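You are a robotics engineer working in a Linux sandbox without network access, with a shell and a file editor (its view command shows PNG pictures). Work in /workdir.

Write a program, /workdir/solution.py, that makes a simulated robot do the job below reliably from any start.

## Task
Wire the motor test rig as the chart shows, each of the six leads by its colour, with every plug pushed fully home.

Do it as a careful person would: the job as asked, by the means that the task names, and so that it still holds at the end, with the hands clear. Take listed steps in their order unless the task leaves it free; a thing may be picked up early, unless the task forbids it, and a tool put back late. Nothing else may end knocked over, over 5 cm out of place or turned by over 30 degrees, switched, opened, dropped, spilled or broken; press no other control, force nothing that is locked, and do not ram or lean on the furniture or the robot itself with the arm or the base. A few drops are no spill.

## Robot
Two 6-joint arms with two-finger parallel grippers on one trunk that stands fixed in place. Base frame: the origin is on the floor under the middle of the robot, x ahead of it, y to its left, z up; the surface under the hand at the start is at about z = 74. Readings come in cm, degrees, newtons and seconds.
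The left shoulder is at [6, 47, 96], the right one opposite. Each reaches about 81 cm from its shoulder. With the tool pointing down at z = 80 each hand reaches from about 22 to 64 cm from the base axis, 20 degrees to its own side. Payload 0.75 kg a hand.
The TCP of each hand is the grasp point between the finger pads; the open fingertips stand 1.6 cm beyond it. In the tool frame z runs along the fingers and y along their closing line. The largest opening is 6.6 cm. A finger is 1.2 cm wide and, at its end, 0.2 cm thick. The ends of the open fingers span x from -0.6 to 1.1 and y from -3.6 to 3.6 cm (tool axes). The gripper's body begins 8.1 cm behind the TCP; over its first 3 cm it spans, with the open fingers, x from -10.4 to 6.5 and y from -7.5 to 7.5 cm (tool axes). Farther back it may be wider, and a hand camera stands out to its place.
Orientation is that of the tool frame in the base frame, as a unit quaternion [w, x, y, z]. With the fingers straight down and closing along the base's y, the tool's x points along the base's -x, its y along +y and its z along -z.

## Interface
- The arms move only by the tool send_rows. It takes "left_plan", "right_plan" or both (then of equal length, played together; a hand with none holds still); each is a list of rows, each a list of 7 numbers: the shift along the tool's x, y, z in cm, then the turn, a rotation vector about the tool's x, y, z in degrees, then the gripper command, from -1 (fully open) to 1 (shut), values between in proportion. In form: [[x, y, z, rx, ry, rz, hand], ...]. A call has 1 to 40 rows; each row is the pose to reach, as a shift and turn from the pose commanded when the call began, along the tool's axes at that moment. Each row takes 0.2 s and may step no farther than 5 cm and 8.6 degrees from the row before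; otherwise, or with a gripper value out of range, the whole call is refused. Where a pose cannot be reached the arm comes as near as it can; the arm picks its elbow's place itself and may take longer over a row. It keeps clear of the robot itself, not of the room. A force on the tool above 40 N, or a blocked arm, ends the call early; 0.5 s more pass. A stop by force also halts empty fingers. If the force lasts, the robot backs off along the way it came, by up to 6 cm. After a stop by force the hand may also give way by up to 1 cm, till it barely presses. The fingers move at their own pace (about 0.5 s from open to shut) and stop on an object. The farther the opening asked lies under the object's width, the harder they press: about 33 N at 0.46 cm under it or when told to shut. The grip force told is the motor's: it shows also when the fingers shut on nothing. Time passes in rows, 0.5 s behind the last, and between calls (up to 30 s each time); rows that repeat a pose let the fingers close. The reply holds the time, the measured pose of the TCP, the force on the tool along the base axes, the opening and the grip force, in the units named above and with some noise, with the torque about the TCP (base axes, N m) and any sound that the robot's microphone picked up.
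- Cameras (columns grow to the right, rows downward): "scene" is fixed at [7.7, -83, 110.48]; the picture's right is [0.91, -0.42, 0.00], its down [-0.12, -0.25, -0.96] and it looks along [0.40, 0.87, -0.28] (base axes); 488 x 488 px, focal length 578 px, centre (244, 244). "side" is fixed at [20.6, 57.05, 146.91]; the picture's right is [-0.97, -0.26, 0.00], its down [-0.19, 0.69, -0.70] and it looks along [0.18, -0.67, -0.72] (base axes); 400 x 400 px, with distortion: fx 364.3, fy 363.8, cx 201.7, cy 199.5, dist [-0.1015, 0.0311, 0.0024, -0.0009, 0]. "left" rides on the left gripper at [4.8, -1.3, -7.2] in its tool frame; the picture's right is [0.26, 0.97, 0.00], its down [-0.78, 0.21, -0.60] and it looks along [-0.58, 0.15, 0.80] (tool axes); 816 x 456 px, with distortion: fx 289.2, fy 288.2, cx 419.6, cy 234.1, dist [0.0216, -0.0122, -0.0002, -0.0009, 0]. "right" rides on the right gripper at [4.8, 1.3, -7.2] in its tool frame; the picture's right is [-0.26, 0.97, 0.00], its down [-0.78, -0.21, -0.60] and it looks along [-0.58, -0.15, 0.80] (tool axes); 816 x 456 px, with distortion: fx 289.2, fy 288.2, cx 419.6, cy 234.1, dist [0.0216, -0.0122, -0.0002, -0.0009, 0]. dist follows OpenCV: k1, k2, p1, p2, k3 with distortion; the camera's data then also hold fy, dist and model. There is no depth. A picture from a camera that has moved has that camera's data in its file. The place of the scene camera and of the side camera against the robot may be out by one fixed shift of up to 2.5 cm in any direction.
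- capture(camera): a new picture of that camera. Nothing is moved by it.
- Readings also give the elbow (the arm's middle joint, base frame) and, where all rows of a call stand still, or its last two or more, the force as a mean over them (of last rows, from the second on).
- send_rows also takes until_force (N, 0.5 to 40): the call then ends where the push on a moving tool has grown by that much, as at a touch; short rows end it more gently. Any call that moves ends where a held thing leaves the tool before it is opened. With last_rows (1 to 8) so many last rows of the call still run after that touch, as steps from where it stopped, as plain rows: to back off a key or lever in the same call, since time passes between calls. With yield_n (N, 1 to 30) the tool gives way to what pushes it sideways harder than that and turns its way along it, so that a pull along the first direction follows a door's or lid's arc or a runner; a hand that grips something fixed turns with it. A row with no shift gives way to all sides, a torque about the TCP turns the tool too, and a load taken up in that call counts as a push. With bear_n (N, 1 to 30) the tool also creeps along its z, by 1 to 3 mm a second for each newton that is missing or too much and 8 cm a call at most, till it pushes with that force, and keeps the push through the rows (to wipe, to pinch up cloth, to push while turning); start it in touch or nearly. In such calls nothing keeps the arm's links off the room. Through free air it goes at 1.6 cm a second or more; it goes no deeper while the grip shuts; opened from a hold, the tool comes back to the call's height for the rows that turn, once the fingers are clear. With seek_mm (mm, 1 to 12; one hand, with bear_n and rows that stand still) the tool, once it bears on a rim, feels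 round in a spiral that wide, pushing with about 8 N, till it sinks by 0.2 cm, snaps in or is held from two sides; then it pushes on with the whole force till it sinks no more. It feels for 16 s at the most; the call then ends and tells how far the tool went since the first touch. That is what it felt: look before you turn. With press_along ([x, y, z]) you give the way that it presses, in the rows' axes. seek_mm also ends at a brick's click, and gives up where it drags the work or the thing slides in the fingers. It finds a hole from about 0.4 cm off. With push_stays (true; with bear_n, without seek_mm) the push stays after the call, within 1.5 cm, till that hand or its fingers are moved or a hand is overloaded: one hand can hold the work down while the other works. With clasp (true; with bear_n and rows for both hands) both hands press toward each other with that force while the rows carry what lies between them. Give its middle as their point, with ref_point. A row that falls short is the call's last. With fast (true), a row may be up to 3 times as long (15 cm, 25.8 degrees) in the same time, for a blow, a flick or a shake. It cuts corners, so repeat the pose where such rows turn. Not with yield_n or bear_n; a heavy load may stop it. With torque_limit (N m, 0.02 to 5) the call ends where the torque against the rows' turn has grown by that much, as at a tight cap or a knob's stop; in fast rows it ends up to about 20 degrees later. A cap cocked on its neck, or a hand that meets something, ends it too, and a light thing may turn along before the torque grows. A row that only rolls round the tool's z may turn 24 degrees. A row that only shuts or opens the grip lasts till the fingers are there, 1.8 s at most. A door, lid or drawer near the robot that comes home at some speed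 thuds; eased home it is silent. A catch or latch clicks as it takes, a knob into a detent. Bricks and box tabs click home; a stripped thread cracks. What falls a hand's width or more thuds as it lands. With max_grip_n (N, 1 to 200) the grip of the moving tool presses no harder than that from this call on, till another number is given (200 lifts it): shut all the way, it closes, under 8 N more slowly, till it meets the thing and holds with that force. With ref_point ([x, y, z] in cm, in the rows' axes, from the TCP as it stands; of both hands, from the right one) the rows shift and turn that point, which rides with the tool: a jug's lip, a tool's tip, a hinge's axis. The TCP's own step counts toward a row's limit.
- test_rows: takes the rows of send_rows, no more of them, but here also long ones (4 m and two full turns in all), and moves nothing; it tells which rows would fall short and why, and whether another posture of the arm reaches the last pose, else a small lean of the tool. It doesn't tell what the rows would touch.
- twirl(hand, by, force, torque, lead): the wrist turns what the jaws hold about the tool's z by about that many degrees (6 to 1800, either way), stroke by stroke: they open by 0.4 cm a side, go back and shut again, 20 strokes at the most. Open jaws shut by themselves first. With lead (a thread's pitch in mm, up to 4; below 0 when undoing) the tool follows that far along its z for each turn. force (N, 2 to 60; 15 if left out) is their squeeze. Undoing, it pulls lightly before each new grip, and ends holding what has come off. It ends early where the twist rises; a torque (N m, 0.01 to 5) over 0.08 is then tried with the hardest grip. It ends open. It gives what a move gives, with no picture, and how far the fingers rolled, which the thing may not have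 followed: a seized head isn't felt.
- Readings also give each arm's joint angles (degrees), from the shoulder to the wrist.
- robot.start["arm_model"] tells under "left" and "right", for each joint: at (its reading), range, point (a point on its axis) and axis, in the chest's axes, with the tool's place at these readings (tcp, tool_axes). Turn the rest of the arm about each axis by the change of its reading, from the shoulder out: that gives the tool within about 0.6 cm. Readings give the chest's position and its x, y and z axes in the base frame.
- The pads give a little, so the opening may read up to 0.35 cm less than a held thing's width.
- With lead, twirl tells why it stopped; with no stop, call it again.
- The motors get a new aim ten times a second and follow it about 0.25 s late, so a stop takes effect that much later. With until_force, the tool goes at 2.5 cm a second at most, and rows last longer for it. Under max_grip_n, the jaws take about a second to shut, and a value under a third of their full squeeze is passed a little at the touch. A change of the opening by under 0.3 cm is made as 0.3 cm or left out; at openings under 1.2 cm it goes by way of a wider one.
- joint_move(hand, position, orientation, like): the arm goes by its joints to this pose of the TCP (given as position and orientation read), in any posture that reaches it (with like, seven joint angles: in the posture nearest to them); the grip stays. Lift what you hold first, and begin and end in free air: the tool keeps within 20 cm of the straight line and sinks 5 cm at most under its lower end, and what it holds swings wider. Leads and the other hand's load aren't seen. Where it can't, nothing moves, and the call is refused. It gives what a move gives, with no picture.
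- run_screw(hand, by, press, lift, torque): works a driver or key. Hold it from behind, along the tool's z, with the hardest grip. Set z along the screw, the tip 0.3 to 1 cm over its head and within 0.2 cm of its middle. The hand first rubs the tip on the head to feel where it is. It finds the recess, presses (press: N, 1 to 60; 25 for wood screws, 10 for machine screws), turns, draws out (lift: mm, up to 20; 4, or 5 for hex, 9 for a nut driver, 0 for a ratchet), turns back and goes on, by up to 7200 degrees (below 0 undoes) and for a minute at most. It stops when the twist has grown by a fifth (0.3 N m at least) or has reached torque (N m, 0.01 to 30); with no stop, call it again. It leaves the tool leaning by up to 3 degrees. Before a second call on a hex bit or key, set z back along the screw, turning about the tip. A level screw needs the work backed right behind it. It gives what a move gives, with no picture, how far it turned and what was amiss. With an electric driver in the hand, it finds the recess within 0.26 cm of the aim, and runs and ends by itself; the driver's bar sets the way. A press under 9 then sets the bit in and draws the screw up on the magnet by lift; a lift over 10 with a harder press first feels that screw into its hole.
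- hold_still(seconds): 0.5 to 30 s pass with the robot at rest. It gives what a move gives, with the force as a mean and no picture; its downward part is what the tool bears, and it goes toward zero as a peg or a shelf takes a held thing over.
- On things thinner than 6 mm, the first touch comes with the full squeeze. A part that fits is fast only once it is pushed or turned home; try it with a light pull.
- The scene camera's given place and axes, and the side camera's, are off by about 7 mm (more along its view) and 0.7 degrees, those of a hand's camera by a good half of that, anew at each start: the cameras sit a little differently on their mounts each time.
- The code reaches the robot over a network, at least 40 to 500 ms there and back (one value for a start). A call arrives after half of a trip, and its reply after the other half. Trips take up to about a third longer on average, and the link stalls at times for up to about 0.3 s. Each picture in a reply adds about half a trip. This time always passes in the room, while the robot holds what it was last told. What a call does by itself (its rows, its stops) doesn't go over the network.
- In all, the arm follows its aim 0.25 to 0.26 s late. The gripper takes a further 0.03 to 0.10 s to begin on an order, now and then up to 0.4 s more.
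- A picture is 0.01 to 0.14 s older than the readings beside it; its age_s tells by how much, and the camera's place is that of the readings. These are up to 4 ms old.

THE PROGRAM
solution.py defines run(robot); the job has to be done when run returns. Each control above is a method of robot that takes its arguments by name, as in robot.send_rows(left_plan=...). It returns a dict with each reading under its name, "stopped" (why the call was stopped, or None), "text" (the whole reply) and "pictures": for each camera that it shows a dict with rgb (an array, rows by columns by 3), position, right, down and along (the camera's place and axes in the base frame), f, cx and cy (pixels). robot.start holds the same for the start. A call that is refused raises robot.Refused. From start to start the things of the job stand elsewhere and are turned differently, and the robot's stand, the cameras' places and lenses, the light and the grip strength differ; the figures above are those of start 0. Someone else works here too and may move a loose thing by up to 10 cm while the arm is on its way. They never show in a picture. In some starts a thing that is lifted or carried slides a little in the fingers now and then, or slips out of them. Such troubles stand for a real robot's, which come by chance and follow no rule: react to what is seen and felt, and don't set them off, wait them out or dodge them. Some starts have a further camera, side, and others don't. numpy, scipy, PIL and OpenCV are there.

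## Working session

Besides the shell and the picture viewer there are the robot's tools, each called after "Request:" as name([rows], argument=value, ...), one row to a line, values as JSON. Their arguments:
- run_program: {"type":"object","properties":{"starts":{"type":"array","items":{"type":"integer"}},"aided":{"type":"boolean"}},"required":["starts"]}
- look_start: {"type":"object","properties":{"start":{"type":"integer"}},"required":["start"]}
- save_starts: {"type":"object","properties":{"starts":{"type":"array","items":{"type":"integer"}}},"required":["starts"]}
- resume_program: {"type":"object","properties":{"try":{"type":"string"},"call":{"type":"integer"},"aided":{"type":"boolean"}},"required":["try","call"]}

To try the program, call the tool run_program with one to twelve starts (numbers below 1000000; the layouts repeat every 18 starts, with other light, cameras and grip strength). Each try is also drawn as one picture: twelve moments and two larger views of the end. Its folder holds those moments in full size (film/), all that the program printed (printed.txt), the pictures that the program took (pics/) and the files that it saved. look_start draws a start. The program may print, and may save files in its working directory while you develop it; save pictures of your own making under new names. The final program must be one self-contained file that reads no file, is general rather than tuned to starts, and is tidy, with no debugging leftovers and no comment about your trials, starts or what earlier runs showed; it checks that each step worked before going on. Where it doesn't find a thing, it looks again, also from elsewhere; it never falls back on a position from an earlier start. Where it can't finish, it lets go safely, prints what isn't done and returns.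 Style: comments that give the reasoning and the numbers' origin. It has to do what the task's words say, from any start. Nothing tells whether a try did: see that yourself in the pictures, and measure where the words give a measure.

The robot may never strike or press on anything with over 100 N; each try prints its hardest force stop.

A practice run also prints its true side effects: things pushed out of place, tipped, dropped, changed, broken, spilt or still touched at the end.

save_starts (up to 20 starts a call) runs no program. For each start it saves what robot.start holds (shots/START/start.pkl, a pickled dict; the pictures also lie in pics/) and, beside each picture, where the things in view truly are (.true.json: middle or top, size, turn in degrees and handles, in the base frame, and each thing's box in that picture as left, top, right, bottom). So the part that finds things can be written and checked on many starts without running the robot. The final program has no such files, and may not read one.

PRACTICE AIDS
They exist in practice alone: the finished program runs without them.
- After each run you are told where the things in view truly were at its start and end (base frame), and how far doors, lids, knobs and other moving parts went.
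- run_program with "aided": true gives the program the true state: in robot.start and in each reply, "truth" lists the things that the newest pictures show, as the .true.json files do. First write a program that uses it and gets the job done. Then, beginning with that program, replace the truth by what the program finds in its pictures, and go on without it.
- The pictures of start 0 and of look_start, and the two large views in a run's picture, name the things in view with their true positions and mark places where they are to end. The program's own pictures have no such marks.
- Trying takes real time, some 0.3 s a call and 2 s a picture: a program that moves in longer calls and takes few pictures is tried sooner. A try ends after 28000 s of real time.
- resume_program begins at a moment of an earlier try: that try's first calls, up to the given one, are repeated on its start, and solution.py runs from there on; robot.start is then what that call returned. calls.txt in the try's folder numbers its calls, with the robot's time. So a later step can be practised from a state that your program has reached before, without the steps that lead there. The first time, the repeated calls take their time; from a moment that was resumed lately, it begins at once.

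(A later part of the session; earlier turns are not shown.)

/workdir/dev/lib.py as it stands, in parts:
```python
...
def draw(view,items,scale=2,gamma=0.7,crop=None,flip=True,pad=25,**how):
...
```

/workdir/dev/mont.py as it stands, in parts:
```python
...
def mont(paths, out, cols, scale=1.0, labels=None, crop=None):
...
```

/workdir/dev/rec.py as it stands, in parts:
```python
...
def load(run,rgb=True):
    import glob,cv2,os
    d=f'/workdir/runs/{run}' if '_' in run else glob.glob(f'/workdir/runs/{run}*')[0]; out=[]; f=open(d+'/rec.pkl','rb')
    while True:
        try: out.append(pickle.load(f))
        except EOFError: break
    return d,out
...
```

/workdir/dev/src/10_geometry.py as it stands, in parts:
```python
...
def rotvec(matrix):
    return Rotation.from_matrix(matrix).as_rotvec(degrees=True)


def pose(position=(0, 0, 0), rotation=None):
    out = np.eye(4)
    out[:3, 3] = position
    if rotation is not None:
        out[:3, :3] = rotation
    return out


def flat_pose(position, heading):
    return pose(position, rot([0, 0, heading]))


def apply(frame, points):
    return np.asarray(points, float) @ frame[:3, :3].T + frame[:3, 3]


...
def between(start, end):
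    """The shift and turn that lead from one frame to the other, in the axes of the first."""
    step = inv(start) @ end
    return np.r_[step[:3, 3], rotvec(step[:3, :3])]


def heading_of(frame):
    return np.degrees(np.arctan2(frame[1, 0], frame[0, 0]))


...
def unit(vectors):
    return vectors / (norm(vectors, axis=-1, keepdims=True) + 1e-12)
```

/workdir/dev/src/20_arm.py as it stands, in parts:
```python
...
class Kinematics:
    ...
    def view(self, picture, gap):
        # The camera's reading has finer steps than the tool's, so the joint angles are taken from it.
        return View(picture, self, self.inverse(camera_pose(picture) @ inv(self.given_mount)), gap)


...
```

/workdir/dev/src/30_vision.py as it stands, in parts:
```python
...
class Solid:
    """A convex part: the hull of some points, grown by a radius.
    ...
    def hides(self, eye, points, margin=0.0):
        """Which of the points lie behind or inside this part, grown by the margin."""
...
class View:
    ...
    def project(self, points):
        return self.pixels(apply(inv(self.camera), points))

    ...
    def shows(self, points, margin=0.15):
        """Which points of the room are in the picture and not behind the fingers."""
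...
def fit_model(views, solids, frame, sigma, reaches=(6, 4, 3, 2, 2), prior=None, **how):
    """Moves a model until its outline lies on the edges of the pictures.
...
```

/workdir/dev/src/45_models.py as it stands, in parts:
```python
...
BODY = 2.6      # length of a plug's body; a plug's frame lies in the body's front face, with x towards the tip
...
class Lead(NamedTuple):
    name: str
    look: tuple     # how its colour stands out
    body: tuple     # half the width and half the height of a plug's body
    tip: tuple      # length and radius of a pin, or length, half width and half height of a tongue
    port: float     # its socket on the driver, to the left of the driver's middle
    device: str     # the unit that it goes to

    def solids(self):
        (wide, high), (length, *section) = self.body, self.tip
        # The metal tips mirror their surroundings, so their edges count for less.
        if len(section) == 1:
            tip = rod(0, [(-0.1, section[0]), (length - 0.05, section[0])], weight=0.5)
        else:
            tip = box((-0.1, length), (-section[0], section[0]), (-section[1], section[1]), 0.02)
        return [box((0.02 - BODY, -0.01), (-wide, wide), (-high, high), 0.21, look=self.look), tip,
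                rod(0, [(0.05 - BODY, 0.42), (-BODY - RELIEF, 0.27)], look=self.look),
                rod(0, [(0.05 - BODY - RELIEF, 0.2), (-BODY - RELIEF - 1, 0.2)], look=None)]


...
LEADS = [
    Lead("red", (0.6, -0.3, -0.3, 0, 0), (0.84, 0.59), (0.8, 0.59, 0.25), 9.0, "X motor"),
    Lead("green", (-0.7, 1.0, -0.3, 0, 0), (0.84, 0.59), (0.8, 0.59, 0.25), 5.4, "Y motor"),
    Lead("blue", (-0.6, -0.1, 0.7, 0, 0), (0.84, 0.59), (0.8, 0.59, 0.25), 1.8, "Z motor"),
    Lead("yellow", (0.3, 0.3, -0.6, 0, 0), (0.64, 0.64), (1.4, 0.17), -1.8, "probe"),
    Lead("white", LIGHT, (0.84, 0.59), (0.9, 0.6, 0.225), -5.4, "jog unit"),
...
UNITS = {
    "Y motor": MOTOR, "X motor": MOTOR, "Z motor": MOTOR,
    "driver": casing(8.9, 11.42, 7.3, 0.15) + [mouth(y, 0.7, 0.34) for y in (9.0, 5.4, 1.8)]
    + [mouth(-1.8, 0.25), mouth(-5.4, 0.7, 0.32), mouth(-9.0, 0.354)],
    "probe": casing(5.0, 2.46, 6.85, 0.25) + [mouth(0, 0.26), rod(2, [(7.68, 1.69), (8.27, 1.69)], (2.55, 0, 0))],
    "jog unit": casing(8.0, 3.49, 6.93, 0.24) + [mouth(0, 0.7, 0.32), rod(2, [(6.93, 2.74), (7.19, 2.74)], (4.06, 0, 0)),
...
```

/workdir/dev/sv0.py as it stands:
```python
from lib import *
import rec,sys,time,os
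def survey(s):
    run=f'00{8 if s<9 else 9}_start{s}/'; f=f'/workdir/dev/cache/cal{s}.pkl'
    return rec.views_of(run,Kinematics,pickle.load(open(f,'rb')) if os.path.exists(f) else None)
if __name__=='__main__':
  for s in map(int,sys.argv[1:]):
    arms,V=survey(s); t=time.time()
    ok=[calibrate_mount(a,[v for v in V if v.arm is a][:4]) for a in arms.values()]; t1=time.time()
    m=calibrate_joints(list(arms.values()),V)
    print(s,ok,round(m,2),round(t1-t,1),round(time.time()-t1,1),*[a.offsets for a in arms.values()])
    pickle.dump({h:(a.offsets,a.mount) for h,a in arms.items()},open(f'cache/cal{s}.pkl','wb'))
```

View /workdir/v/a.png

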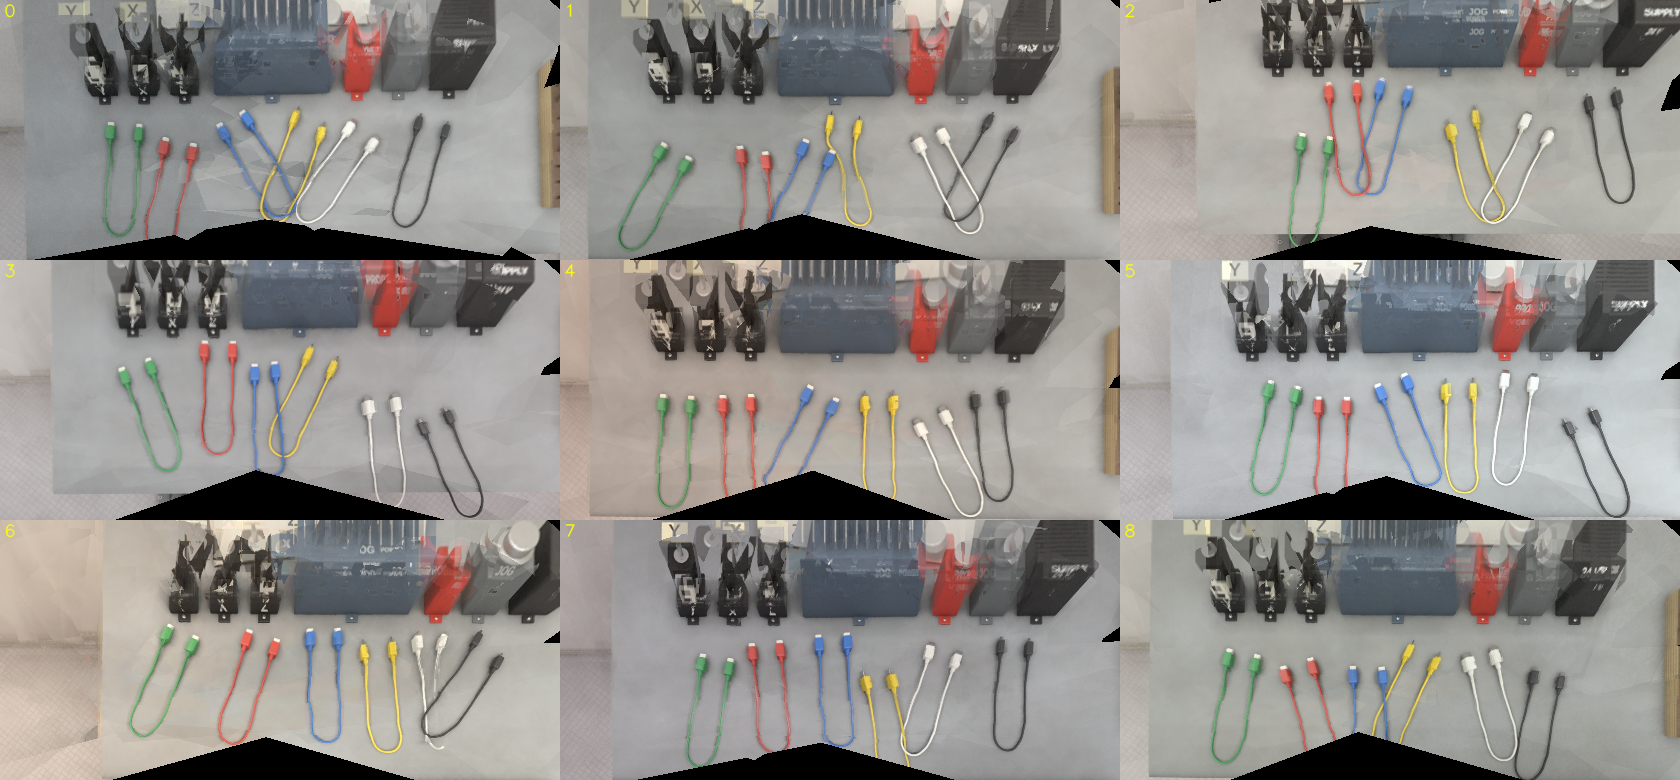

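View /workdir/v/b.png

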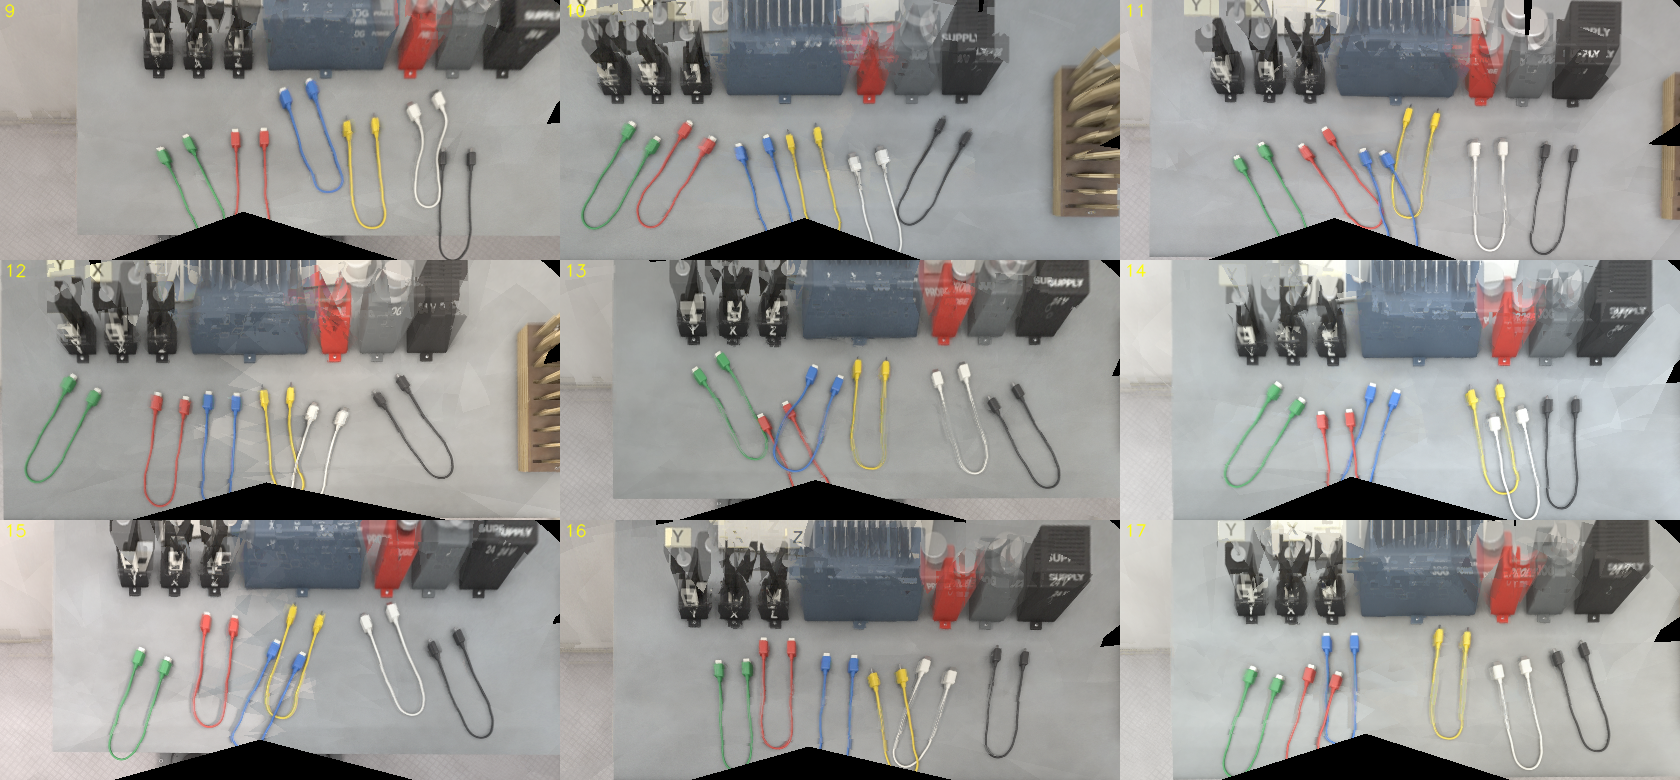

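```bash
cd /workdir/dev; export OMP_NUM_THREADS=1; cat > src/60_find.py <<'E'
# ------------------------------------------------------------------ finding the rig and the plugs

CELL = 0.2  # the side of a cell in maps of the table


def map_points(low, high, height):
    """The points of a level map between two corners, indexed by x and y."""
    x, y = (np.arange(a, b, CELL) for a, b in zip(low, high))
    return np.stack(np.meshgrid(x, y, [height], indexing="ij"), -1)[:, :, 0]


def shades(view, points, blocked=None):
    """A picture laid on a map, as the logarithm of each colour over the table's, and how much each cell counts."""
    flat = points.reshape(-1, 3)
    rays = flat - view.camera[:3, 3]
    seen = (unit(rays)[:, 2] < -0.3) & (norm(rays, axis=1) < 50) & view.inside(view.project(flat))
    seen[seen] = view.shows(flat[seen])
    seen = seen.reshape(points.shape[:2]) & (True if blocked is None else ~blocked)
    colours = view.colours(view.project(flat).reshape(*seen.shape, 2))
    if seen.sum() < 400:
        return 0 * colours, 0.0 * seen
    colours[~seen] = table = np.median(colours[seen], axis=0)
    if blocked is not None:
        # With the rig left out, most of any 7 cm square is bare table, which evens out the shadows.
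        table = cv2.medianBlur(colours.astype(np.uint8), 35)
    steepness = (-rays[:, 2] / norm(rays, axis=1) ** 2).reshape(seen.shape)
    return np.log((colours + 8) / (table + 8.0)), seen * steepness ** 2


def turned_template(shape, reach, heading):
    """Samples a function of a thing's own x and y on map cells, with the thing turned to the heading."""
    x, y = np.meshgrid(*[np.arange(-int(r / CELL), int(r / CELL) + 1) * CELL for r in reach], indexing="ij")
    cosine, sine = np.cos(np.radians(heading)), np.sin(np.radians(heading))
    kernel = shape(cosine * x + sine * y, cosine * y - sine * x)
    return (kernel / np.abs(kernel[kernel > 0]).sum()).astype(np.float32)


def rig_template(x, y):
    """Positive just inside the units' fronts and negative on the table before and between them."""
    inside = sum(np.abs(y - place) < UNITS[name][0].points[:, 1].max() for name, place in ROW.items()) * (x > 0)
    band = (np.abs(x) < 2) & (y > -43) & (y < 40)
    return band * (inside - inside[band].mean())


def find_rig(views):
    """The frame of each unit, from where the row stands dark against the table; None if it is not seen."""
    points = map_points((38, -75), (72, 65), TABLE)
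    laid = [shades(view, points) for view in views]
    dark = sum(weight * (-shade.min(2) / 0.5).clip(0, 1) for shade, weight in laid) / (sum(w for _, w in laid) + 1e-9)
    headings = np.arange(-12, 12.1, 0.75)
    scores = np.array([cv2.filter2D(dark.astype(np.float32), -1, turned_template(rig_template, (12, 44), heading),
                                    borderType=cv2.BORDER_CONSTANT) for heading in headings])
    turn, *cell = np.unravel_index(scores.argmax(), scores.shape)
    if scores.max() < 0.3:
        return None
    row = flat_pose(points[tuple(cell)], headings[turn])
    whole = [Solid(part.points + [0, place, 0], part.radius, part.look) for name, place in ROW.items()
             for part in UNITS[name]]
    fit = fit_model(views[::2], whole, row, [1, 1, 0.5, 0.5, 0.5, 2], (10, 6, 4, 3), step=1.5)
    print(scores.max().round(2), between(row, fit.frame), round(fit.share, 2))
    return {name: fit.frame @ pose([0, place, 0]) for name, place in ROW.items()} if fit.share > 0.3 else None
E
cat >> src/45_models.py <<'E'
# Where each unit stands along the row, to the left of the driver's middle.
ROW = {"Y motor": 33.5, "X motor": 25.5, "Z motor": 17.5, "driver": 0, "probe": -17, "jog unit": -25.5, "supply": -35.5}
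E
cat > rg0.py <<'E'
from sv0 import *
for s in map(int,sys.argv[1:]):
    arms,V=survey(s); t=time.time(); print(s,end=' '); R=find_rig(V); t=time.time()-t
    if R is None: print('none'); continue
    pickle.dump(R,open(f'cache/rig{s}.pkl','wb')); o=[]
    for n,F in R.items():
        W=sorted(V,key=lambda v:norm(v.camera[:3,3]-F[:3,3]))[:8]
        f=fit_model(W,UNITS[n],F,[.5,.5,.3,.2,.2,1],(4,3,2)); o.append(f'{between(F,f.frame)[:3]} {f.share:.2f}')
    print('  ',R['driver'][:3,3],rotvec(R['driver'][:3,:3]),round(t,1),'\n   ',*o)
E
(python rg0.py 0 1 2 3 4 5 6 7 8 > /tmp/a.txt &  python rg0.py 9 10 11 12 13 14 15 16 17 > /tmp/b.txt; wait); cat /tmp/a.txt /tmp/b.txt | tr -s ' '
```

```text
0 0.64 [ 0.28 -0.03 -0.09 -0.04 -0.38 -0.67] 0.76
 [51.68 -4.22 73.91] [-0.04 -0.38 0.83] 3.7 
 [ 0.02 0. -0. ] 0.80 [ 0.04 0.03 -0.05] 0.80 [ 0.04 0.02 -0.03] 0.77 [-0.05 -0.08 0.02] 0.81 [ 0.06 -0.07 -0.01] 0.84 [ 0.06 -0.07 -0.04] 0.72 [ 0.12 -0.04 -0.03] 0.82
1 0.63 [ 0.4 -0.03 -0.12 0.06 -0.37 -0.13] 0.79
 [51.4 -5.03 73.88] [ 0.06 -0.37 -0.13] 3.0 
 [ 0.03 0.01 -0.03] 0.80 [ 0.03 0.04 -0.04] 0.83 [ 0.03 0.01 -0.01] 0.80 [-0.1 -0.03 0.06] 0.84 [ 0.06 -0.05 -0.01] 0.83 [ 0.09 -0.07 -0.05] 0.75 [ 0.11 -0.09 -0.01] 0.83
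2 0.62 [ 0.33 -0.01 0.16 -0.02 -0.65 0.06] 0.82
 [ 56.73 -15.01 74.16] [-0.02 -0.65 0.06] 3.1 
 [ 0.09 0.01 -0.07] 0.85 [ 0.06 -0.03 -0.03] 0.84 [ 0.02 -0.03 0. ] 0.84 [ 0.04 -0.03 0. ] 0.80 [-0.07 0.02 0.04] 0.83 [-0.07 0.03 -0.01] 0.73 [-0.09 0.02 0.03] 0.77
3 0.6 [ 0.7 0.07 -0.08 -0.02 -0.32 -0.49] 0.82
 [56.9 -9.92 73.92] [-0.01 -0.32 0.26] 2.6 
 [ 0.07 0. -0.07] 0.78 [ 0.03 -0.03 -0.04] 0.82 [-0. -0. -0.] 0.81 [-0.07 0.01 0.04] 0.87 [-0.01 -0.04 0.03] 0.82 [-0.1 0.06 0.03] 0.75 [-0.04 0.06 0.02] 0.79
4 0.64 [ 0.2 -0.04 -0.02 -0.03 -0.55 -0.51] 0.79
 [51.8 -5.44 73.98] [-0.03 -0.55 -0.51] 2.7 
 [-0.09 0.01 0.06] 0.75 [ 0.03 0.04 -0.07] 0.79 [ 0.01 -0.03 -0.01] 0.82 [-0.05 -0.01 0.04] 0.87 [-0.03 0.01 0.04] 0.87 [-0.04 0.01 0.01] 0.74 [-0.04 0.04 0.07] 0.81
5 0.66 [ 0.07 -0.07 0.04 0.03 -0.26 0.15] 0.8
 [51.87 -9.87 74.04] [ 0.03 -0.26 0.15] 2.3 
 [-0.05 0.01 0. ] 0.82 [-0. 0.01 -0.01] 0.82 [ 0.03 -0.01 -0.02] 0.80 [-0.03 0.01 0.02] 0.86 [-0.05 -0.02 0.05] 0.89 [-0.03 0.01 0.02] 0.73 [-0.08 0.08 0.1 ] 0.81
6 0.66 [ 0.16 -0.01 0.12 0.09 -0.73 -0.27] 0.8
 [ 51.36 -20.21 74.12] [ 0.09 -0.73 -0.27] 3.5 
 [ 0.02 -0.05 -0.02] 0.79 [ 0.03 -0.05 -0.03] 0.75 [-0.07 0.01 0.04] 0.79 [ 0.01 -0.01 0. ] 0.83 [-0.03 0.02 0.04] 0.87 [ 0.06 -0.02 -0.07] 0.72 [ 0.08 -0.08 -0.06] 0.68
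7 0.67 [ 0.42 0.05 -0.17 -0.04 -0.03 0.06] 0.79
 [51.22 -9.95 73.83] [-0.04 -0.03 0.06] 3.6 
 [ 0.08 0.02 -0.07] 0.75 [ 0.04 -0.02 -0.05] 0.80 [ 0.01 -0.03 -0.01] 0.80 [-0.05 0. 0.03] 0.86 [-0.05 0.01 0.05] 0.81 [-0.07 0.05 0.02] 0.70 [-0.08 0.1 0.05] 0.76
8 0.64 [ 0.21 0.08 0.01 -0.04 -0.26 -0.7 ] 0.81
 [51.41 -5.52 74.01] [-0.04 -0.26 -0.7 ] 2.3 
 [ 0.07 0.01 -0.02] 0.78 [ 0.07 0.01 -0.06] 0.78 [-0.01 -0.02 -0. ] 0.82 [-0.08 -0.02 0.05] 0.87 [-0.01 0.01 0.02] 0.89 [ 0.02 -0. -0.02] 0.74 [0.01 0.05 0.04] 0.80
9 0.62 [ 0.42 0.1 0.03 0.02 -0.4 -0.21] 0.81
 [ 56.42 -15.1 74.03] [ 0.02 -0.4 -0.21] 3.0 
 [-0.04 -0.02 0.01] 0.83 [ 0.01 -0. -0. ] 0.82 [0.01 0.01 0.01] 0.84 [0.01 0.01 0.01] 0.85 [-0.04 0.02 0.05] 0.85 [-0.01 0.03 0.01] 0.72 [0.02 0.04 0.05] 0.78
10 0.63 [-0.01 -0.03 0.16 0.07 -0.66 0.03] 0.74
 [51.19 5.17 74.16] [ 0.07 -0.66 0.03] 4.0 
 [-0.05 -0.06 0.05] 0.77 [-0.07 -0.07 0.06] 0.75 [ 0.08 -0.06 -0.06] 0.79 [-0.06 -0.04 0.05] 0.80 [-0. 0.05 0.02] 0.84 [-0.04 0.04 -0. ] 0.68 [-0.06 0.04 0.06] 0.84
11 0.64 [ 0.68 -0.02 -0.37 0.19 -0.27 -0.1 ] 0.7
 [51.48 -5.23 73.63] [ 0.19 -0.27 -0.85] 2.3 
 [-0.17 -0.08 0.04] 0.83 [-0.03 -0.04 0.01] 0.79 [ 0.05 -0.04 0.03] 0.79 [0.13 0.02 0.02] 0.68 [-0.04 0.09 0.04] 0.74 [-0.09 0.07 0.07] 0.68 [-0.13 -0.04 0.14] 0.76
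12 0.63 [ 0.12 -0.04 0.06 0.17 -0.42 0.37] 0.8
 [51.52 0.16 74.06] [ 0.17 -0.42 0.37] 2.7 
 [-0.06 -0.04 0.03] 0.76 [ 0.12 -0.04 -0.08] 0.74 [ 0.01 -0.01 -0.02] 0.76 [ 0. -0.02 -0. ] 0.84 [ 0.02 -0. 0.01] 0.87 [ 0.01 -0. -0.02] 0.75 [ 0.01 -0.04 0.01] 0.77
13 0.62 [ 1.33 0.04 -0.61 0.11 0.17 -0.69] 0.83
 [55.73 -9.94 73.39] [0.11 0.17 0.06] 2.4 
 [ 0.03 -0.04 -0.03] 0.85 [ 0.01 -0.03 -0.01] 0.86 [ 0.03 -0.02 -0.01] 0.81 [-0.06 0.02 0.04] 0.87 [-0.04 0.01 0.05] 0.89 [-0.03 0.03 -0.01] 0.74 [-0.02 0.02 0.04] 0.77
14 0.65 [ 0.38 -0.01 -0.09 0.14 -0.38 -0.06] 0.79
 [50.98 -9.81 73.91] [ 0.14 -0.38 -0.06] 2.3 
 [ 0.09 -0.04 -0.09] 0.78 [ 0.01 0.01 -0.01] 0.75 [ 0.04 -0.01 -0.04] 0.78 [-0.04 0.01 0.03] 0.80 [ 0.03 -0.04 0.02] 0.85 [-0. -0.03 0.02] 0.76 [ 0. -0.01 0.12] 0.80
15 0.61 [ 0.79 0.04 -0.05 0.06 -0.29 -0.43] 0.83
 [ 56.79 -10.36 73.95] [ 0.06 -0.29 -0.43] 2.4 
 [ 0.02 0.02 -0.02] 0.86 [ 0.03 -0. -0.02] 0.86 [ 0.05 -0. -0.01] 0.85 [-0.06 -0.01 0.05] 0.89 [ 0.01 -0.01 0.03] 0.86 [-0.04 0.01 0.01] 0.78 [ 0.04 -0.01 0.02] 0.84
16 0.67 [ 0.79 0. -0.51 0.23 0.06 -0.31] 0.79
 [ 50.79 -10.2 73.49] [ 0.23 0.06 -0.31] 5.6 
 [-0.02 -0.03 -0.04] 0.80 [ 0.02 -0.03 -0.02] 0.82 [ 0.02 -0.01 0. ] 0.84 [-0.04 0.06 0.05] 0.87 [-0.06 0.09 0.05] 0.86 [-0.08 0.06 0.01] 0.76 [-0.12 0.09 0.1 ] 0.80
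17 0.67 [ 0.74 0.02 -0.4 0.2 0.11 -0.37] 0.77
 [51.74 -9.57 73.6 ] [0.2 0.11 0.38] 2.8 
 [ 0.11 -0.07 -0.11] 0.77 [ 0. -0.03 -0.01] 0.73 [ 0.09 -0.05 -0.04] 0.79 [-0.03 0.04 0.03] 0.85 [-0.03 -0.02 0.05] 0.80 [-0.07 0.01 0.02] 0.72 [-0.1 0.02 0.1 ] 0.79
```

```bash
cd /workdir/dev; export OMP_NUM_THREADS=1; sed -i '/print(scores.max/d' src/60_find.py; cat >> src/60_find.py <<'E'


def placed(solids, frame):
    """The same parts in the frame's parent, where they only hide things."""
    return [Solid(apply(frame, part.points), part.radius, None) for part in solids]


def likeness(shade, lead):
    """From 0 to 1: whether the colours that are strong in the lead stand above those that are weak in it."""
    look = np.array(lead.look[:3])
    strong = shade[..., look > 0].min(-1) if (look > 0).any() else 0
    weak = shade[..., look < 0].max(-1) if (look < 0).any() else 0
    return (2 * (strong - weak) / lead.contrast - 0.6).clip(0, 1)


class TableMap:
    """Where each lead's colour lies on the table in front of the rig, as some pictures show it."""

    def __init__(self, views, row, hiders, low=(22, -68), high=(66, 58)):
        self.views, self.level = views, row[2, 3]
        self.points = map_points(low, high, self.level + 0.7)
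        flat = self.points.reshape(-1, 3)
        depth = apply(inv(row), flat)[:, 0]
        near, total, self.weight = (depth > -9) & (depth < 0), 0, 1e-12
        for view in views:
            blocked = depth >= 0
            for part in hiders:
                blocked[near] |= part.hides(view.camera[:3, 3], flat[near], 0.3)
            shade, weight = shades(view, self.points, blocked.reshape(self.points.shape[:2]))
            total = total + weight * np.array([likeness(shade, lead) for lead in LEADS])
            self.weight = self.weight + weight
        self.colour = dict(zip(LEADS, (total / self.weight).astype(np.float32)))

    def plugs(self, lead, most=2):
        """The fits of the loose plugs of a lead, best first."""
        def shape(x, y):
            body = (np.abs(x) < BODY / 2) & (np.abs(y) < lead.body[0])
            tail = (x <= -BODY / 2) & (x > -BODY / 2 - 2) & (np.abs(y) < 0.3)
            return 1.5 * (body | tail) - 0.5 * ((x > -BODY / 2 - 2) & (x < BODY / 2 + 1) & (np.abs(y) < lead.body[0] + 0.7))

        headings = np.arange(0, 360, 15)
        scores = np.array([cv2.filter2D(self.colour[lead], -1, turned_template(shape, (3.6, 3.6), heading),
                                        borderType=cv2.BORDER_CONSTANT) for heading in headings])
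        found = []
        for _ in range(most + 2):
            turn, *cell = np.unravel_index(scores.argmax(), scores.shape)
            if scores.max() < 0.3:
                break
            middle = self.points[tuple(cell)] - [0, 0, 0.1]
            fit = self.fit_plug(lead, middle, headings[turn])
            self.last = scores.max()
            if fit.share > 0.3 and all(norm(middle_of(fit.frame) - middle_of(other.frame)) > 1.1 for other in found):
                found.append(fit)
            scores[:, norm(self.points - middle, axis=2) < 1.5] = 0
        return sorted(found, key=lambda fit: -fit.share)[:most]

    def fit_plug(self, lead, middle, heading):
        """Tries a plug pointing either way and lying flat, askew or on its side."""
        views = [view for view in self.views if view.shows(middle[None])[0]]
        views = sorted(views, key=lambda view: norm(view.camera[:3, 3] - middle))[:3]
        if not views:
            return Fit(np.eye(4), 0.0, 0, np.ones(6))
        reach = 0.4 * views[0].focal[0] / norm(views[0].camera[:3, 3] - middle)
        solids, fits = lead.solids(), []
        for roll in (0, 30, -30, 60, -60, 90) if len(lead.tip) == 3 else (0, 45):
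            rest = lead.body[0] * abs(np.sin(np.radians(roll))) + lead.body[1] * np.cos(np.radians(roll))
            for turn in (0, 180):
                start = pose([*middle[:2], self.level + min(rest, 0.9)], rot([0, 0, heading + turn]) @ rot([roll, 0, 0]))
                fits.append(fit_model(views, solids, start @ pose([BODY / 2, 0, 0]), [0.6, 0.6, 0.2, 8, 4, 12],
                                      (max(reach, 6), max(0.6 * reach, 4), 3, 2, 2)))
            if max(fit.share for fit in fits) > 0.62:
                break
        return max(fits, key=lambda fit: fit.share)


def middle_of(plug):
    return apply(plug, [-BODY / 2, 0, 0])
E
python - <<'E'
s=open('src/45_models.py').read()
s=s.replace("    body: tuple ","    contrast: float  # how far, as the logarithm of a ratio of colours; about two thirds of what is usual\n    body: tuple ")
for n,c in (('0.6, -0.3, -0.3, 0, 0)',0.6),('-0.7, 1.0, -0.3, 0, 0)',0.25),('-0.6, -0.1, 0.7, 0, 0)',0.35),('0.3, 0.3, -0.6, 0, 0)',0.7),('LIGHT',0.3),('DARK',0.55)):
    s=s.replace(n+', (0.',n+f', {c}, (0.')
open('src/45_models.py','w').write(s)
E
cat > pf0.py <<'E'
from sv0 import *
import json
for s in map(int,sys.argv[1:]):
    arms,V=survey(s); R=pickle.load(open(f'cache/rig{s}.pkl','rb')); t=time.time()
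    hid=[p for n,F in R.items() for p in placed(UNITS[n][1:2],F)]
    M=TableMap(V,R['driver'],hid); t1=time.time(); o=[]; out={}
    for lead in LEADS:
        fs=M.plugs(lead,3); out[lead.name]=[f.frame for f in fs[:2]]
        c=[]
        for f in fs[:2]:
            p=apply(f.frame,[-1.3,0,0.55]); 
            for v in sorted([v for v in V if v.shows(p[None])[0]],key=lambda v:norm(v.camera[:3,3]-p))[:3]:
                P=map_points(p[:2]-5,p[:2]+5,p[2]); sh,w=shades(v,P,np.zeros(P.shape[:2],bool)); sh=sh[25,25]; look=np.array(lead.look[:3])
                c.append((sh[look>0].min() if (look>0).any() else 0)-(sh[look<0].max() if (look<0).any() else 0))
        o.append(lead.name[:3]+' '+'/'.join(f'{f.share:.2f}'+(f'r{rotvec(flat_pose([0,0,0],-heading_of(f.frame))[:3,:3]@f.frame[:3,:3])[0]:.0f}' if f.frame[2,2]<0.99 else '') for f in fs)+f' c{min(c):.2f}-{max(c):.2f}')
    print(s,round(t1-t,1),round(time.time()-t1,1),' | '.join(o)); pickle.dump(out,open(f'cache/plugs{s}.pkl','wb'))
E
(python pf0.py 0 1 2 3 4 5 6 7 8 > /tmp/a.txt &  python pf0.py 9 10 11 12 13 14 15 16 17 > /tmp/b.txt; wait); cat /tmp/a.txt /tmp/b.txt | tr -s ' '
```

```text
0 2.5 5.0 red 0.95/0.70/0.35r55 c0.73-1.04 | gre 0.90/0.82 c0.34-0.57 | blu 0.65/0.63 c0.52-0.57 | yel 0.83/0.65/0.37 c1.17-1.45 | whi 0.81/0.77/0.54r86 c0.41-0.53 | bla 0.41 c0.00-0.30
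1 2.7 5.0 red 0.93/0.83/0.38r87 c0.72-0.96 | gre 0.96/0.93 c0.36-0.50 | blu 0.81/0.80 c0.47-0.58 | yel 0.83/0.60/0.44 c1.40-1.47 | whi 0.87/0.80/0.53r85 c0.38-0.53 | bla 0.80/0.38r46/0.33 c-0.34-0.90
2 2.7 5.3 red 0.83/0.82/0.36r-31 c1.03-1.05 | gre 0.92/0.89 c0.35-0.49 | blu 0.84/0.83 c0.53-0.58 | yel 0.90/0.77/0.35 c0.95-1.29 | whi 0.83/0.82 c0.38-0.51 | bla 0.39r45/0.31r45/0.30 c0.99-1.57
3 2.7 5.2 red 0.78/0.75/0.37r90 c0.99-1.04 | gre 0.76/0.67/0.38r-60 c0.47-0.57 | blu 0.82/0.81/0.47r98 c0.54-0.57 | yel 0.81/0.77 c1.16-1.38 | whi 0.89/0.86/0.53 c0.38-0.47 | bla 0.72/0.37 c0.51-0.70
9 3.0 5.3 red 0.82/0.80/0.40r90 c0.99-1.05 | gre 0.86/0.84 c0.33-0.51 | blu 0.83/0.83/0.39r-30 c0.45-0.55 | yel 0.88/0.83 c1.14-1.41 | whi 0.89/0.87/0.40r-59 c0.50-0.56 | bla 0.80/0.70r12/0.40r45 c0.62-0.86
10 2.8 5.2 red 0.86/0.84/0.37r31 c0.64-0.97 | gre 0.94/0.81/0.33r39 c0.28-0.50 | blu 0.90/0.83/0.34r84 c0.41-0.53 | yel 0.65/0.61/0.36r44 c1.24-1.37 | whi 0.86/0.55/0.44r98 c0.43-0.49 | bla 0.85/0.72/0.37r45 c0.79-0.90
11 3.0 5.5 red 0.78/0.64/0.32r65 c0.76-1.02 | gre 0.81/0.79 c0.36-0.48 | blu 0.69/0.53r-32/0.49 c0.44-0.53 | yel 0.81/0.43 c1.37-1.47 | whi 0.91/0.78/0.40r91 c0.38-0.54 | bla 0.85 c0.73-0.91
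12 2.9 5.8 red 0.92/0.89 c0.73-1.00 | gre 0.87/0.86 c0.36-0.55 | blu 0.79/0.73r9/0.35r58 c0.49-0.59 | yel 0.83/0.82 c0.94-1.35 | whi 0.85/0.83/0.46r63 c0.36-0.49 | bla 0.45/0.42r45/0.39r44 c0.00-0.44Traceback (most recent call last):
  File "/workdir/dev/pf0.py", line 15, in <module>
    o.append(lead.name[:3]+' '+'/'.join(f'{f.share:.2f}'+(f'r{rotvec(flat_pose([0,0,0],-heading_of(f.frame))[:3,:3]@f.frame[:3,:3])[0]:.0f}' if f.frame[2,2]<0.99 else '') for f in fs)+f' c{min(c):.2f}-{max(c):.2f}')
                                                                                                                                                                                             ~~~^^^
ValueError: min() iterable argument is empty
Traceback (most recent call last):
  File "/workdir/dev/pf0.py", line 15, in <module>
    o.append(lead.name[:3]+' '+'/'.join(f'{f.share:.2f}'+(f'r{rotvec(flat_pose([0,0,0],-heading_of(f.frame))[:3,:3]@f.frame[:3,:3])[0]:.0f}' if f.frame[2,2]<0.99 else '') for f in fs)+f' c{min(c):.2f}-{max(c):.2f}')
                                                                                                                                                                                             ~~~^^^
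ValueError: min() iterable argument is empty
```

```bash
cd /workdir/dev; export OMP_NUM_THREADS=1; cat > pf1.py <<'E'
from sv0 import *
ims=[]
for s in map(int,sys.argv[1:]):
    arms,V=survey(s); R=pickle.load(open(f'cache/rig{s}.pkl','rb'))
    hid=[p for n,F in R.items() for p in placed(UNITS[n][1:2],F)]
    M=TableMap(V,R['driver'],hid)
    im=np.dstack([M.colour[LEADS[4]],M.colour[LEADS[5]],M.colour[LEADS[0]]]); ims.append((255*im[::-1,::-1]).astype(np.uint8))
mont(ims,'../v/a.png',2)
E
python pf1.py 0 2 12 11
```

```text
(no output)
```

View /workdir/v/a.png

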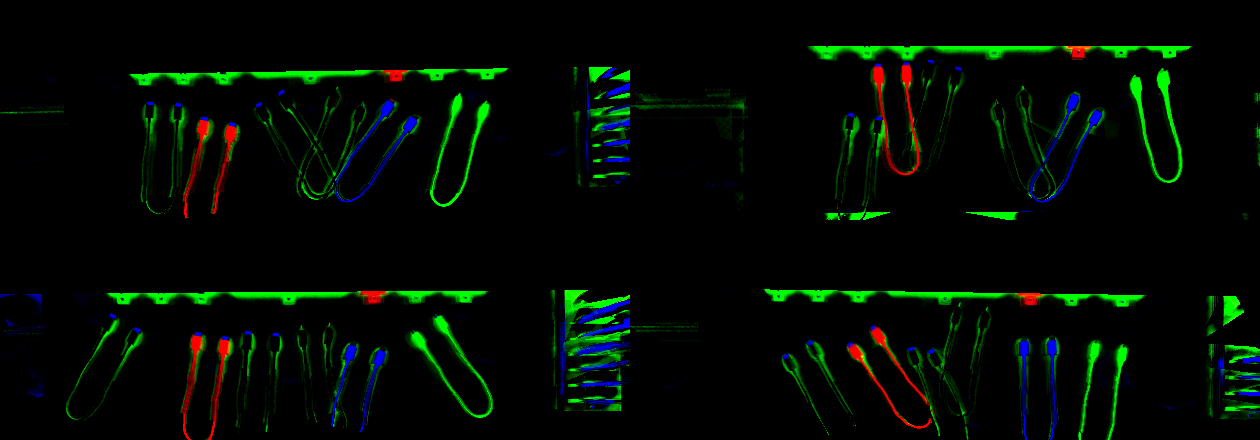

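```bash
cd /workdir/dev; export OMP_NUM_THREADS=1; python - <<'E'
s=open('src/60_find.py').read()
old=s[s.index("        flat = self.points.reshape(-1, 3)\n        depth"):s.index("            shade, weight = shades(view, self.points")]
new='''        flat, total, self.weight = self.points.reshape(-1, 3), 0, 1e-12
        for view in views:
            eye = view.camera[:3, 3]
            ground = eye + (flat - eye) * (eye[2] - self.level) / (eye[2] - flat[:, 2:])
            depth, along = apply(inv(row), ground)[:, :2].T
            # The table's free part ends 33 cm before the row and 48 cm to either side of the driver.
            blocked = (depth > -0.3) | (depth < -33) | (np.abs(along) > 48)
            near = ~blocked & (depth > -7)
            for part in hiders:
                blocked[near] |= part.hides(eye, ground[near], 0.3)
'''
s=s.replace(old,new).replace("            self.last = scores.max()\n","            fit=fit._replace(count=scores.max())\n")
open('src/60_find.py','w').write(s)
s=open('pf0.py').read()
s=s.replace("f'{f.share:.2f}'+","f'{f.share:.2f},{f.count:.2f}'+").replace("+f' c{min(c):.2f}-{max(c):.2f}'","")
open('pf0.py','w').write(s)
E
(python pf0.py 0 1 2 3 4 5 6 7 8 > /tmp/a.txt &  python pf0.py 9 10 11 12 13 14 15 16 17 > /tmp/b.txt; wait); cat /tmp/a.txt /tmp/b.txt | tr -s ' ' | sed 's/0\././g'
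```

```text
0 2.1 4.3 red .95,.73/.70,.73/.35,.45r55 | gre .90,.84/.82,.80 | blu .65,.77/.63,.79 | yel .83,.76/.65,.69/.37,.51 | whi .81,.83/.77,.81 | bla .77,.61/.70,.56
1 2.0 4.5 red .93,.75/.83,.80/.38,.43r87 | gre .96,.79/.93,.79 | blu .81,.74/.80,.74 | yel .83,.72/.60,.74/.44,.61 | whi .87,.74/.80,.80 | bla .82,.60/.80,.61/.40,.50r45
2 2.1 4.5 red .83,.79/.82,.83 | gre .92,.77/.89,.78 | blu .84,.77/.83,.77 | yel .90,.69/.77,.68/.35,.50 | whi .83,.72/.82,.83 | bla .90,.54/.84,.57/.40,.53r47
3 2.1 4.4 red .78,.84/.75,.80 | gre .76,.74/.67,.76/.38,.47r-60 | blu .82,.89/.81,.81/.47,.60r98 | yel .81,.65/.77,.68 | whi .89,.83/.86,.79/.33,.41r-65 | bla .72,.59/.64,.52/.36,.49r49
4 2.0 4.2 red .91,.76/.90,.79/.32,.43r42 | gre .90,.82/.85,.78/.32,.43r-65 | blu .90,.76/.81,.79 | yel .88,.79/.88,.77/.34,.54 | whi .86,.74/.77,.78/.36,.35r-30 | bla .87,.56/.79,.58/.37,.45r48
5 2.3 5.3 red .92,.84/.86,.86 | gre .87,.77/.87,.76/.33,.48r31 | blu .94,.76/.90,.77 | yel .91,.76/.87,.78/.40,.53 | whi .87,.74/.86,.75 | bla .82,.55/.80,.55/.36,.52r45
6 2.5 5.8 red .88,.81/.73,.82/.41,.54r64 | gre .95,.72/.77,.70/.31,.47 | blu .84,.81/.81,.83/.38,.50r65 | yel .82,.77/.76,.77 | whi .81,.63r89/.78,.67r89 | bla .72,.67/.34,.54/.32,.56r46
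7 2.5 5.2 red .90,.77/.81,.76/.35,.49r-62 | gre .88,.75/.80,.72/.35,.40r29 | blu .81,.83/.79,.81/.42,.54r-59 | yel .87,.71/.79,.67/.32,.51 | whi .83,.77/.72,.80 | bla .78,.60/.74,.56/.45,.54r52
8 2.9 4.3 red .92,.74/.83,.80 | gre .90,.74/.80,.77/.36,.43r60 | blu .92,.83/.88,.86/.39,.46r21 | yel .82,.73/.76,.73 | whi .89,.81/.87,.82/.34,.42r-34 | bla .87,.55/.87,.59/.37,.53
9 2.1 4.8 red .82,.83/.80,.82/.39,.52r55 | gre .86,.76/.84,.80 | blu .83,.69/.83,.73 | yel .88,.74/.83,.77 | whi .89,.75/.87,.76/.44,.42r-57 | bla .80,.61/.70,.65r12/.40,.52
10 2.2 5.1 red .86,.78/.84,.79 | gre .94,.78/.81,.79/.33,.45r39 | blu .90,.79/.83,.82/.34,.48r84 | yel .65,.80/.61,.77/.36,.45r44 | whi .86,.79/.55,.80/.39,.43r94 | bla .85,.59/.72,.61
11 2.2 4.8 red .78,.78/.64,.80/.32,.49r65 | gre .81,.78/.79,.80 | blu .69,.75/.53,.40r-32/.49,.72 | yel .81,.76/.43,.76 | whi .91,.78/.78,.82/.36,.40r59 | bla .85,.55/.85,.59/.36,.47r48
12 2.1 4.6 red .92,.77/.89,.77/.31,.43r40 | gre .87,.78/.86,.73 | blu .79,.82/.73,.82r9/.35,.49r58 | yel .83,.78/.82,.76 | whi .85,.82/.83,.76 | bla .86,.56/.80,.53
13 2.0 4.9 red .84,.80/.80,.65/.33,.51r94 | gre .87,.71/.84,.74 | blu .86,.74/.80,.73 | yel .81,.76/.81,.75/.47,.59r54 | whi .83,.77/.82,.81/.36,.43r82 | bla .75,.55/.38,.52r50/.31,.53
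14 2.7 5.3 red .84,.78/.75,.76/.40,.41r20 | gre .90,.77/.88,.76/.34,.45r88 | blu .84,.78/.78,.82/.46,.50r66 | yel .89,.68/.78,.68/.41,.40 | whi .87,.78/.85,.81/.32,.40r-36 | bla .91,.60/.84,.59/.37,.52
15 2.5 5.5 red .87,.77/.86,.74/.47,.50r53 | gre .96,.75/.93,.78 | blu .93,.79/.80,.76/.37,.49r89 | yel .83,.69/.79,.73/.48,.53r39 | whi .84,.80/.82,.79/.42,.45r-58 | bla .88,.54/.86,.54
16 2.8 5.5 red .81,.85/.75,.87/.40,.58r-32 | gre .90,.81/.88,.83 | blu .89,.81/.76,.81/.35,.49r58 | yel .79,.68/.68,.71/.35,.51 | whi .85,.78/.83,.82 | bla .86,.56/.71,.55r46/.38,.49
17 2.0 4.2 red .93,.77/.91,.80 | gre .92,.77/.74,.75 | blu .68,.82/.66,.86/.44,.57r86 | yel .80,.73/.76,.75/.38,.53 | whi .90,.78/.87,.78/.39,.41r-59 | bla .85,.52/.31,.51r43/.30,.53r40
```

```bash
cd /workdir/dev; export OMP_NUM_THREADS=1; cat > pf1.py <<'E'
from sv0 import *
ims=[]
for s,k in ((6,5),(13,5),(17,5),(11,3),(11,2)):
    arms,V=survey(s); R=pickle.load(open(f'cache/rig{s}.pkl','rb'))
    hid=[p for n,F in R.items() for p in placed(UNITS[n][1:2],F)]
    M=TableMap(V,R['driver'],hid); lead=LEADS[k]
    fs=M.plugs(lead,3); c=middle_of(fs[0].frame); i=np.unravel_index(norm(M.points-c,axis=2).argmin(),M.points.shape[:2])
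    im=M.colour[lead][max(i[0]-45,0):i[0]+45,i[1]-45:i[1]+45]; im=cv2.resize((255*im[::-1,::-1]).astype(np.uint8),(360,360),interpolation=0); ims.append(np.dstack([im]*3))
    for v in sorted(V,key=lambda v:norm(v.camera[:3,3]-c))[:3]:
        u=v.project(c[None])[0]; r=9*289/norm(v.camera[:3,3]-c)
        im=draw(v,[(lead.solids(),f.frame) for f in fs],2,crop=(u[0]-r,u[1]-r,u[0]+r,u[1]+r)); kk=360/max(im.shape[:2]); ims.append(cv2.resize(im,None,fx=kk,fy=kk,interpolation=cv2.INTER_AREA) if im.size else np.zeros((9,9,3),np.uint8))
mont(ims,'../v/a.png',4,scale=0.9)
E
python pf1.py
```

```text
(no output)
```

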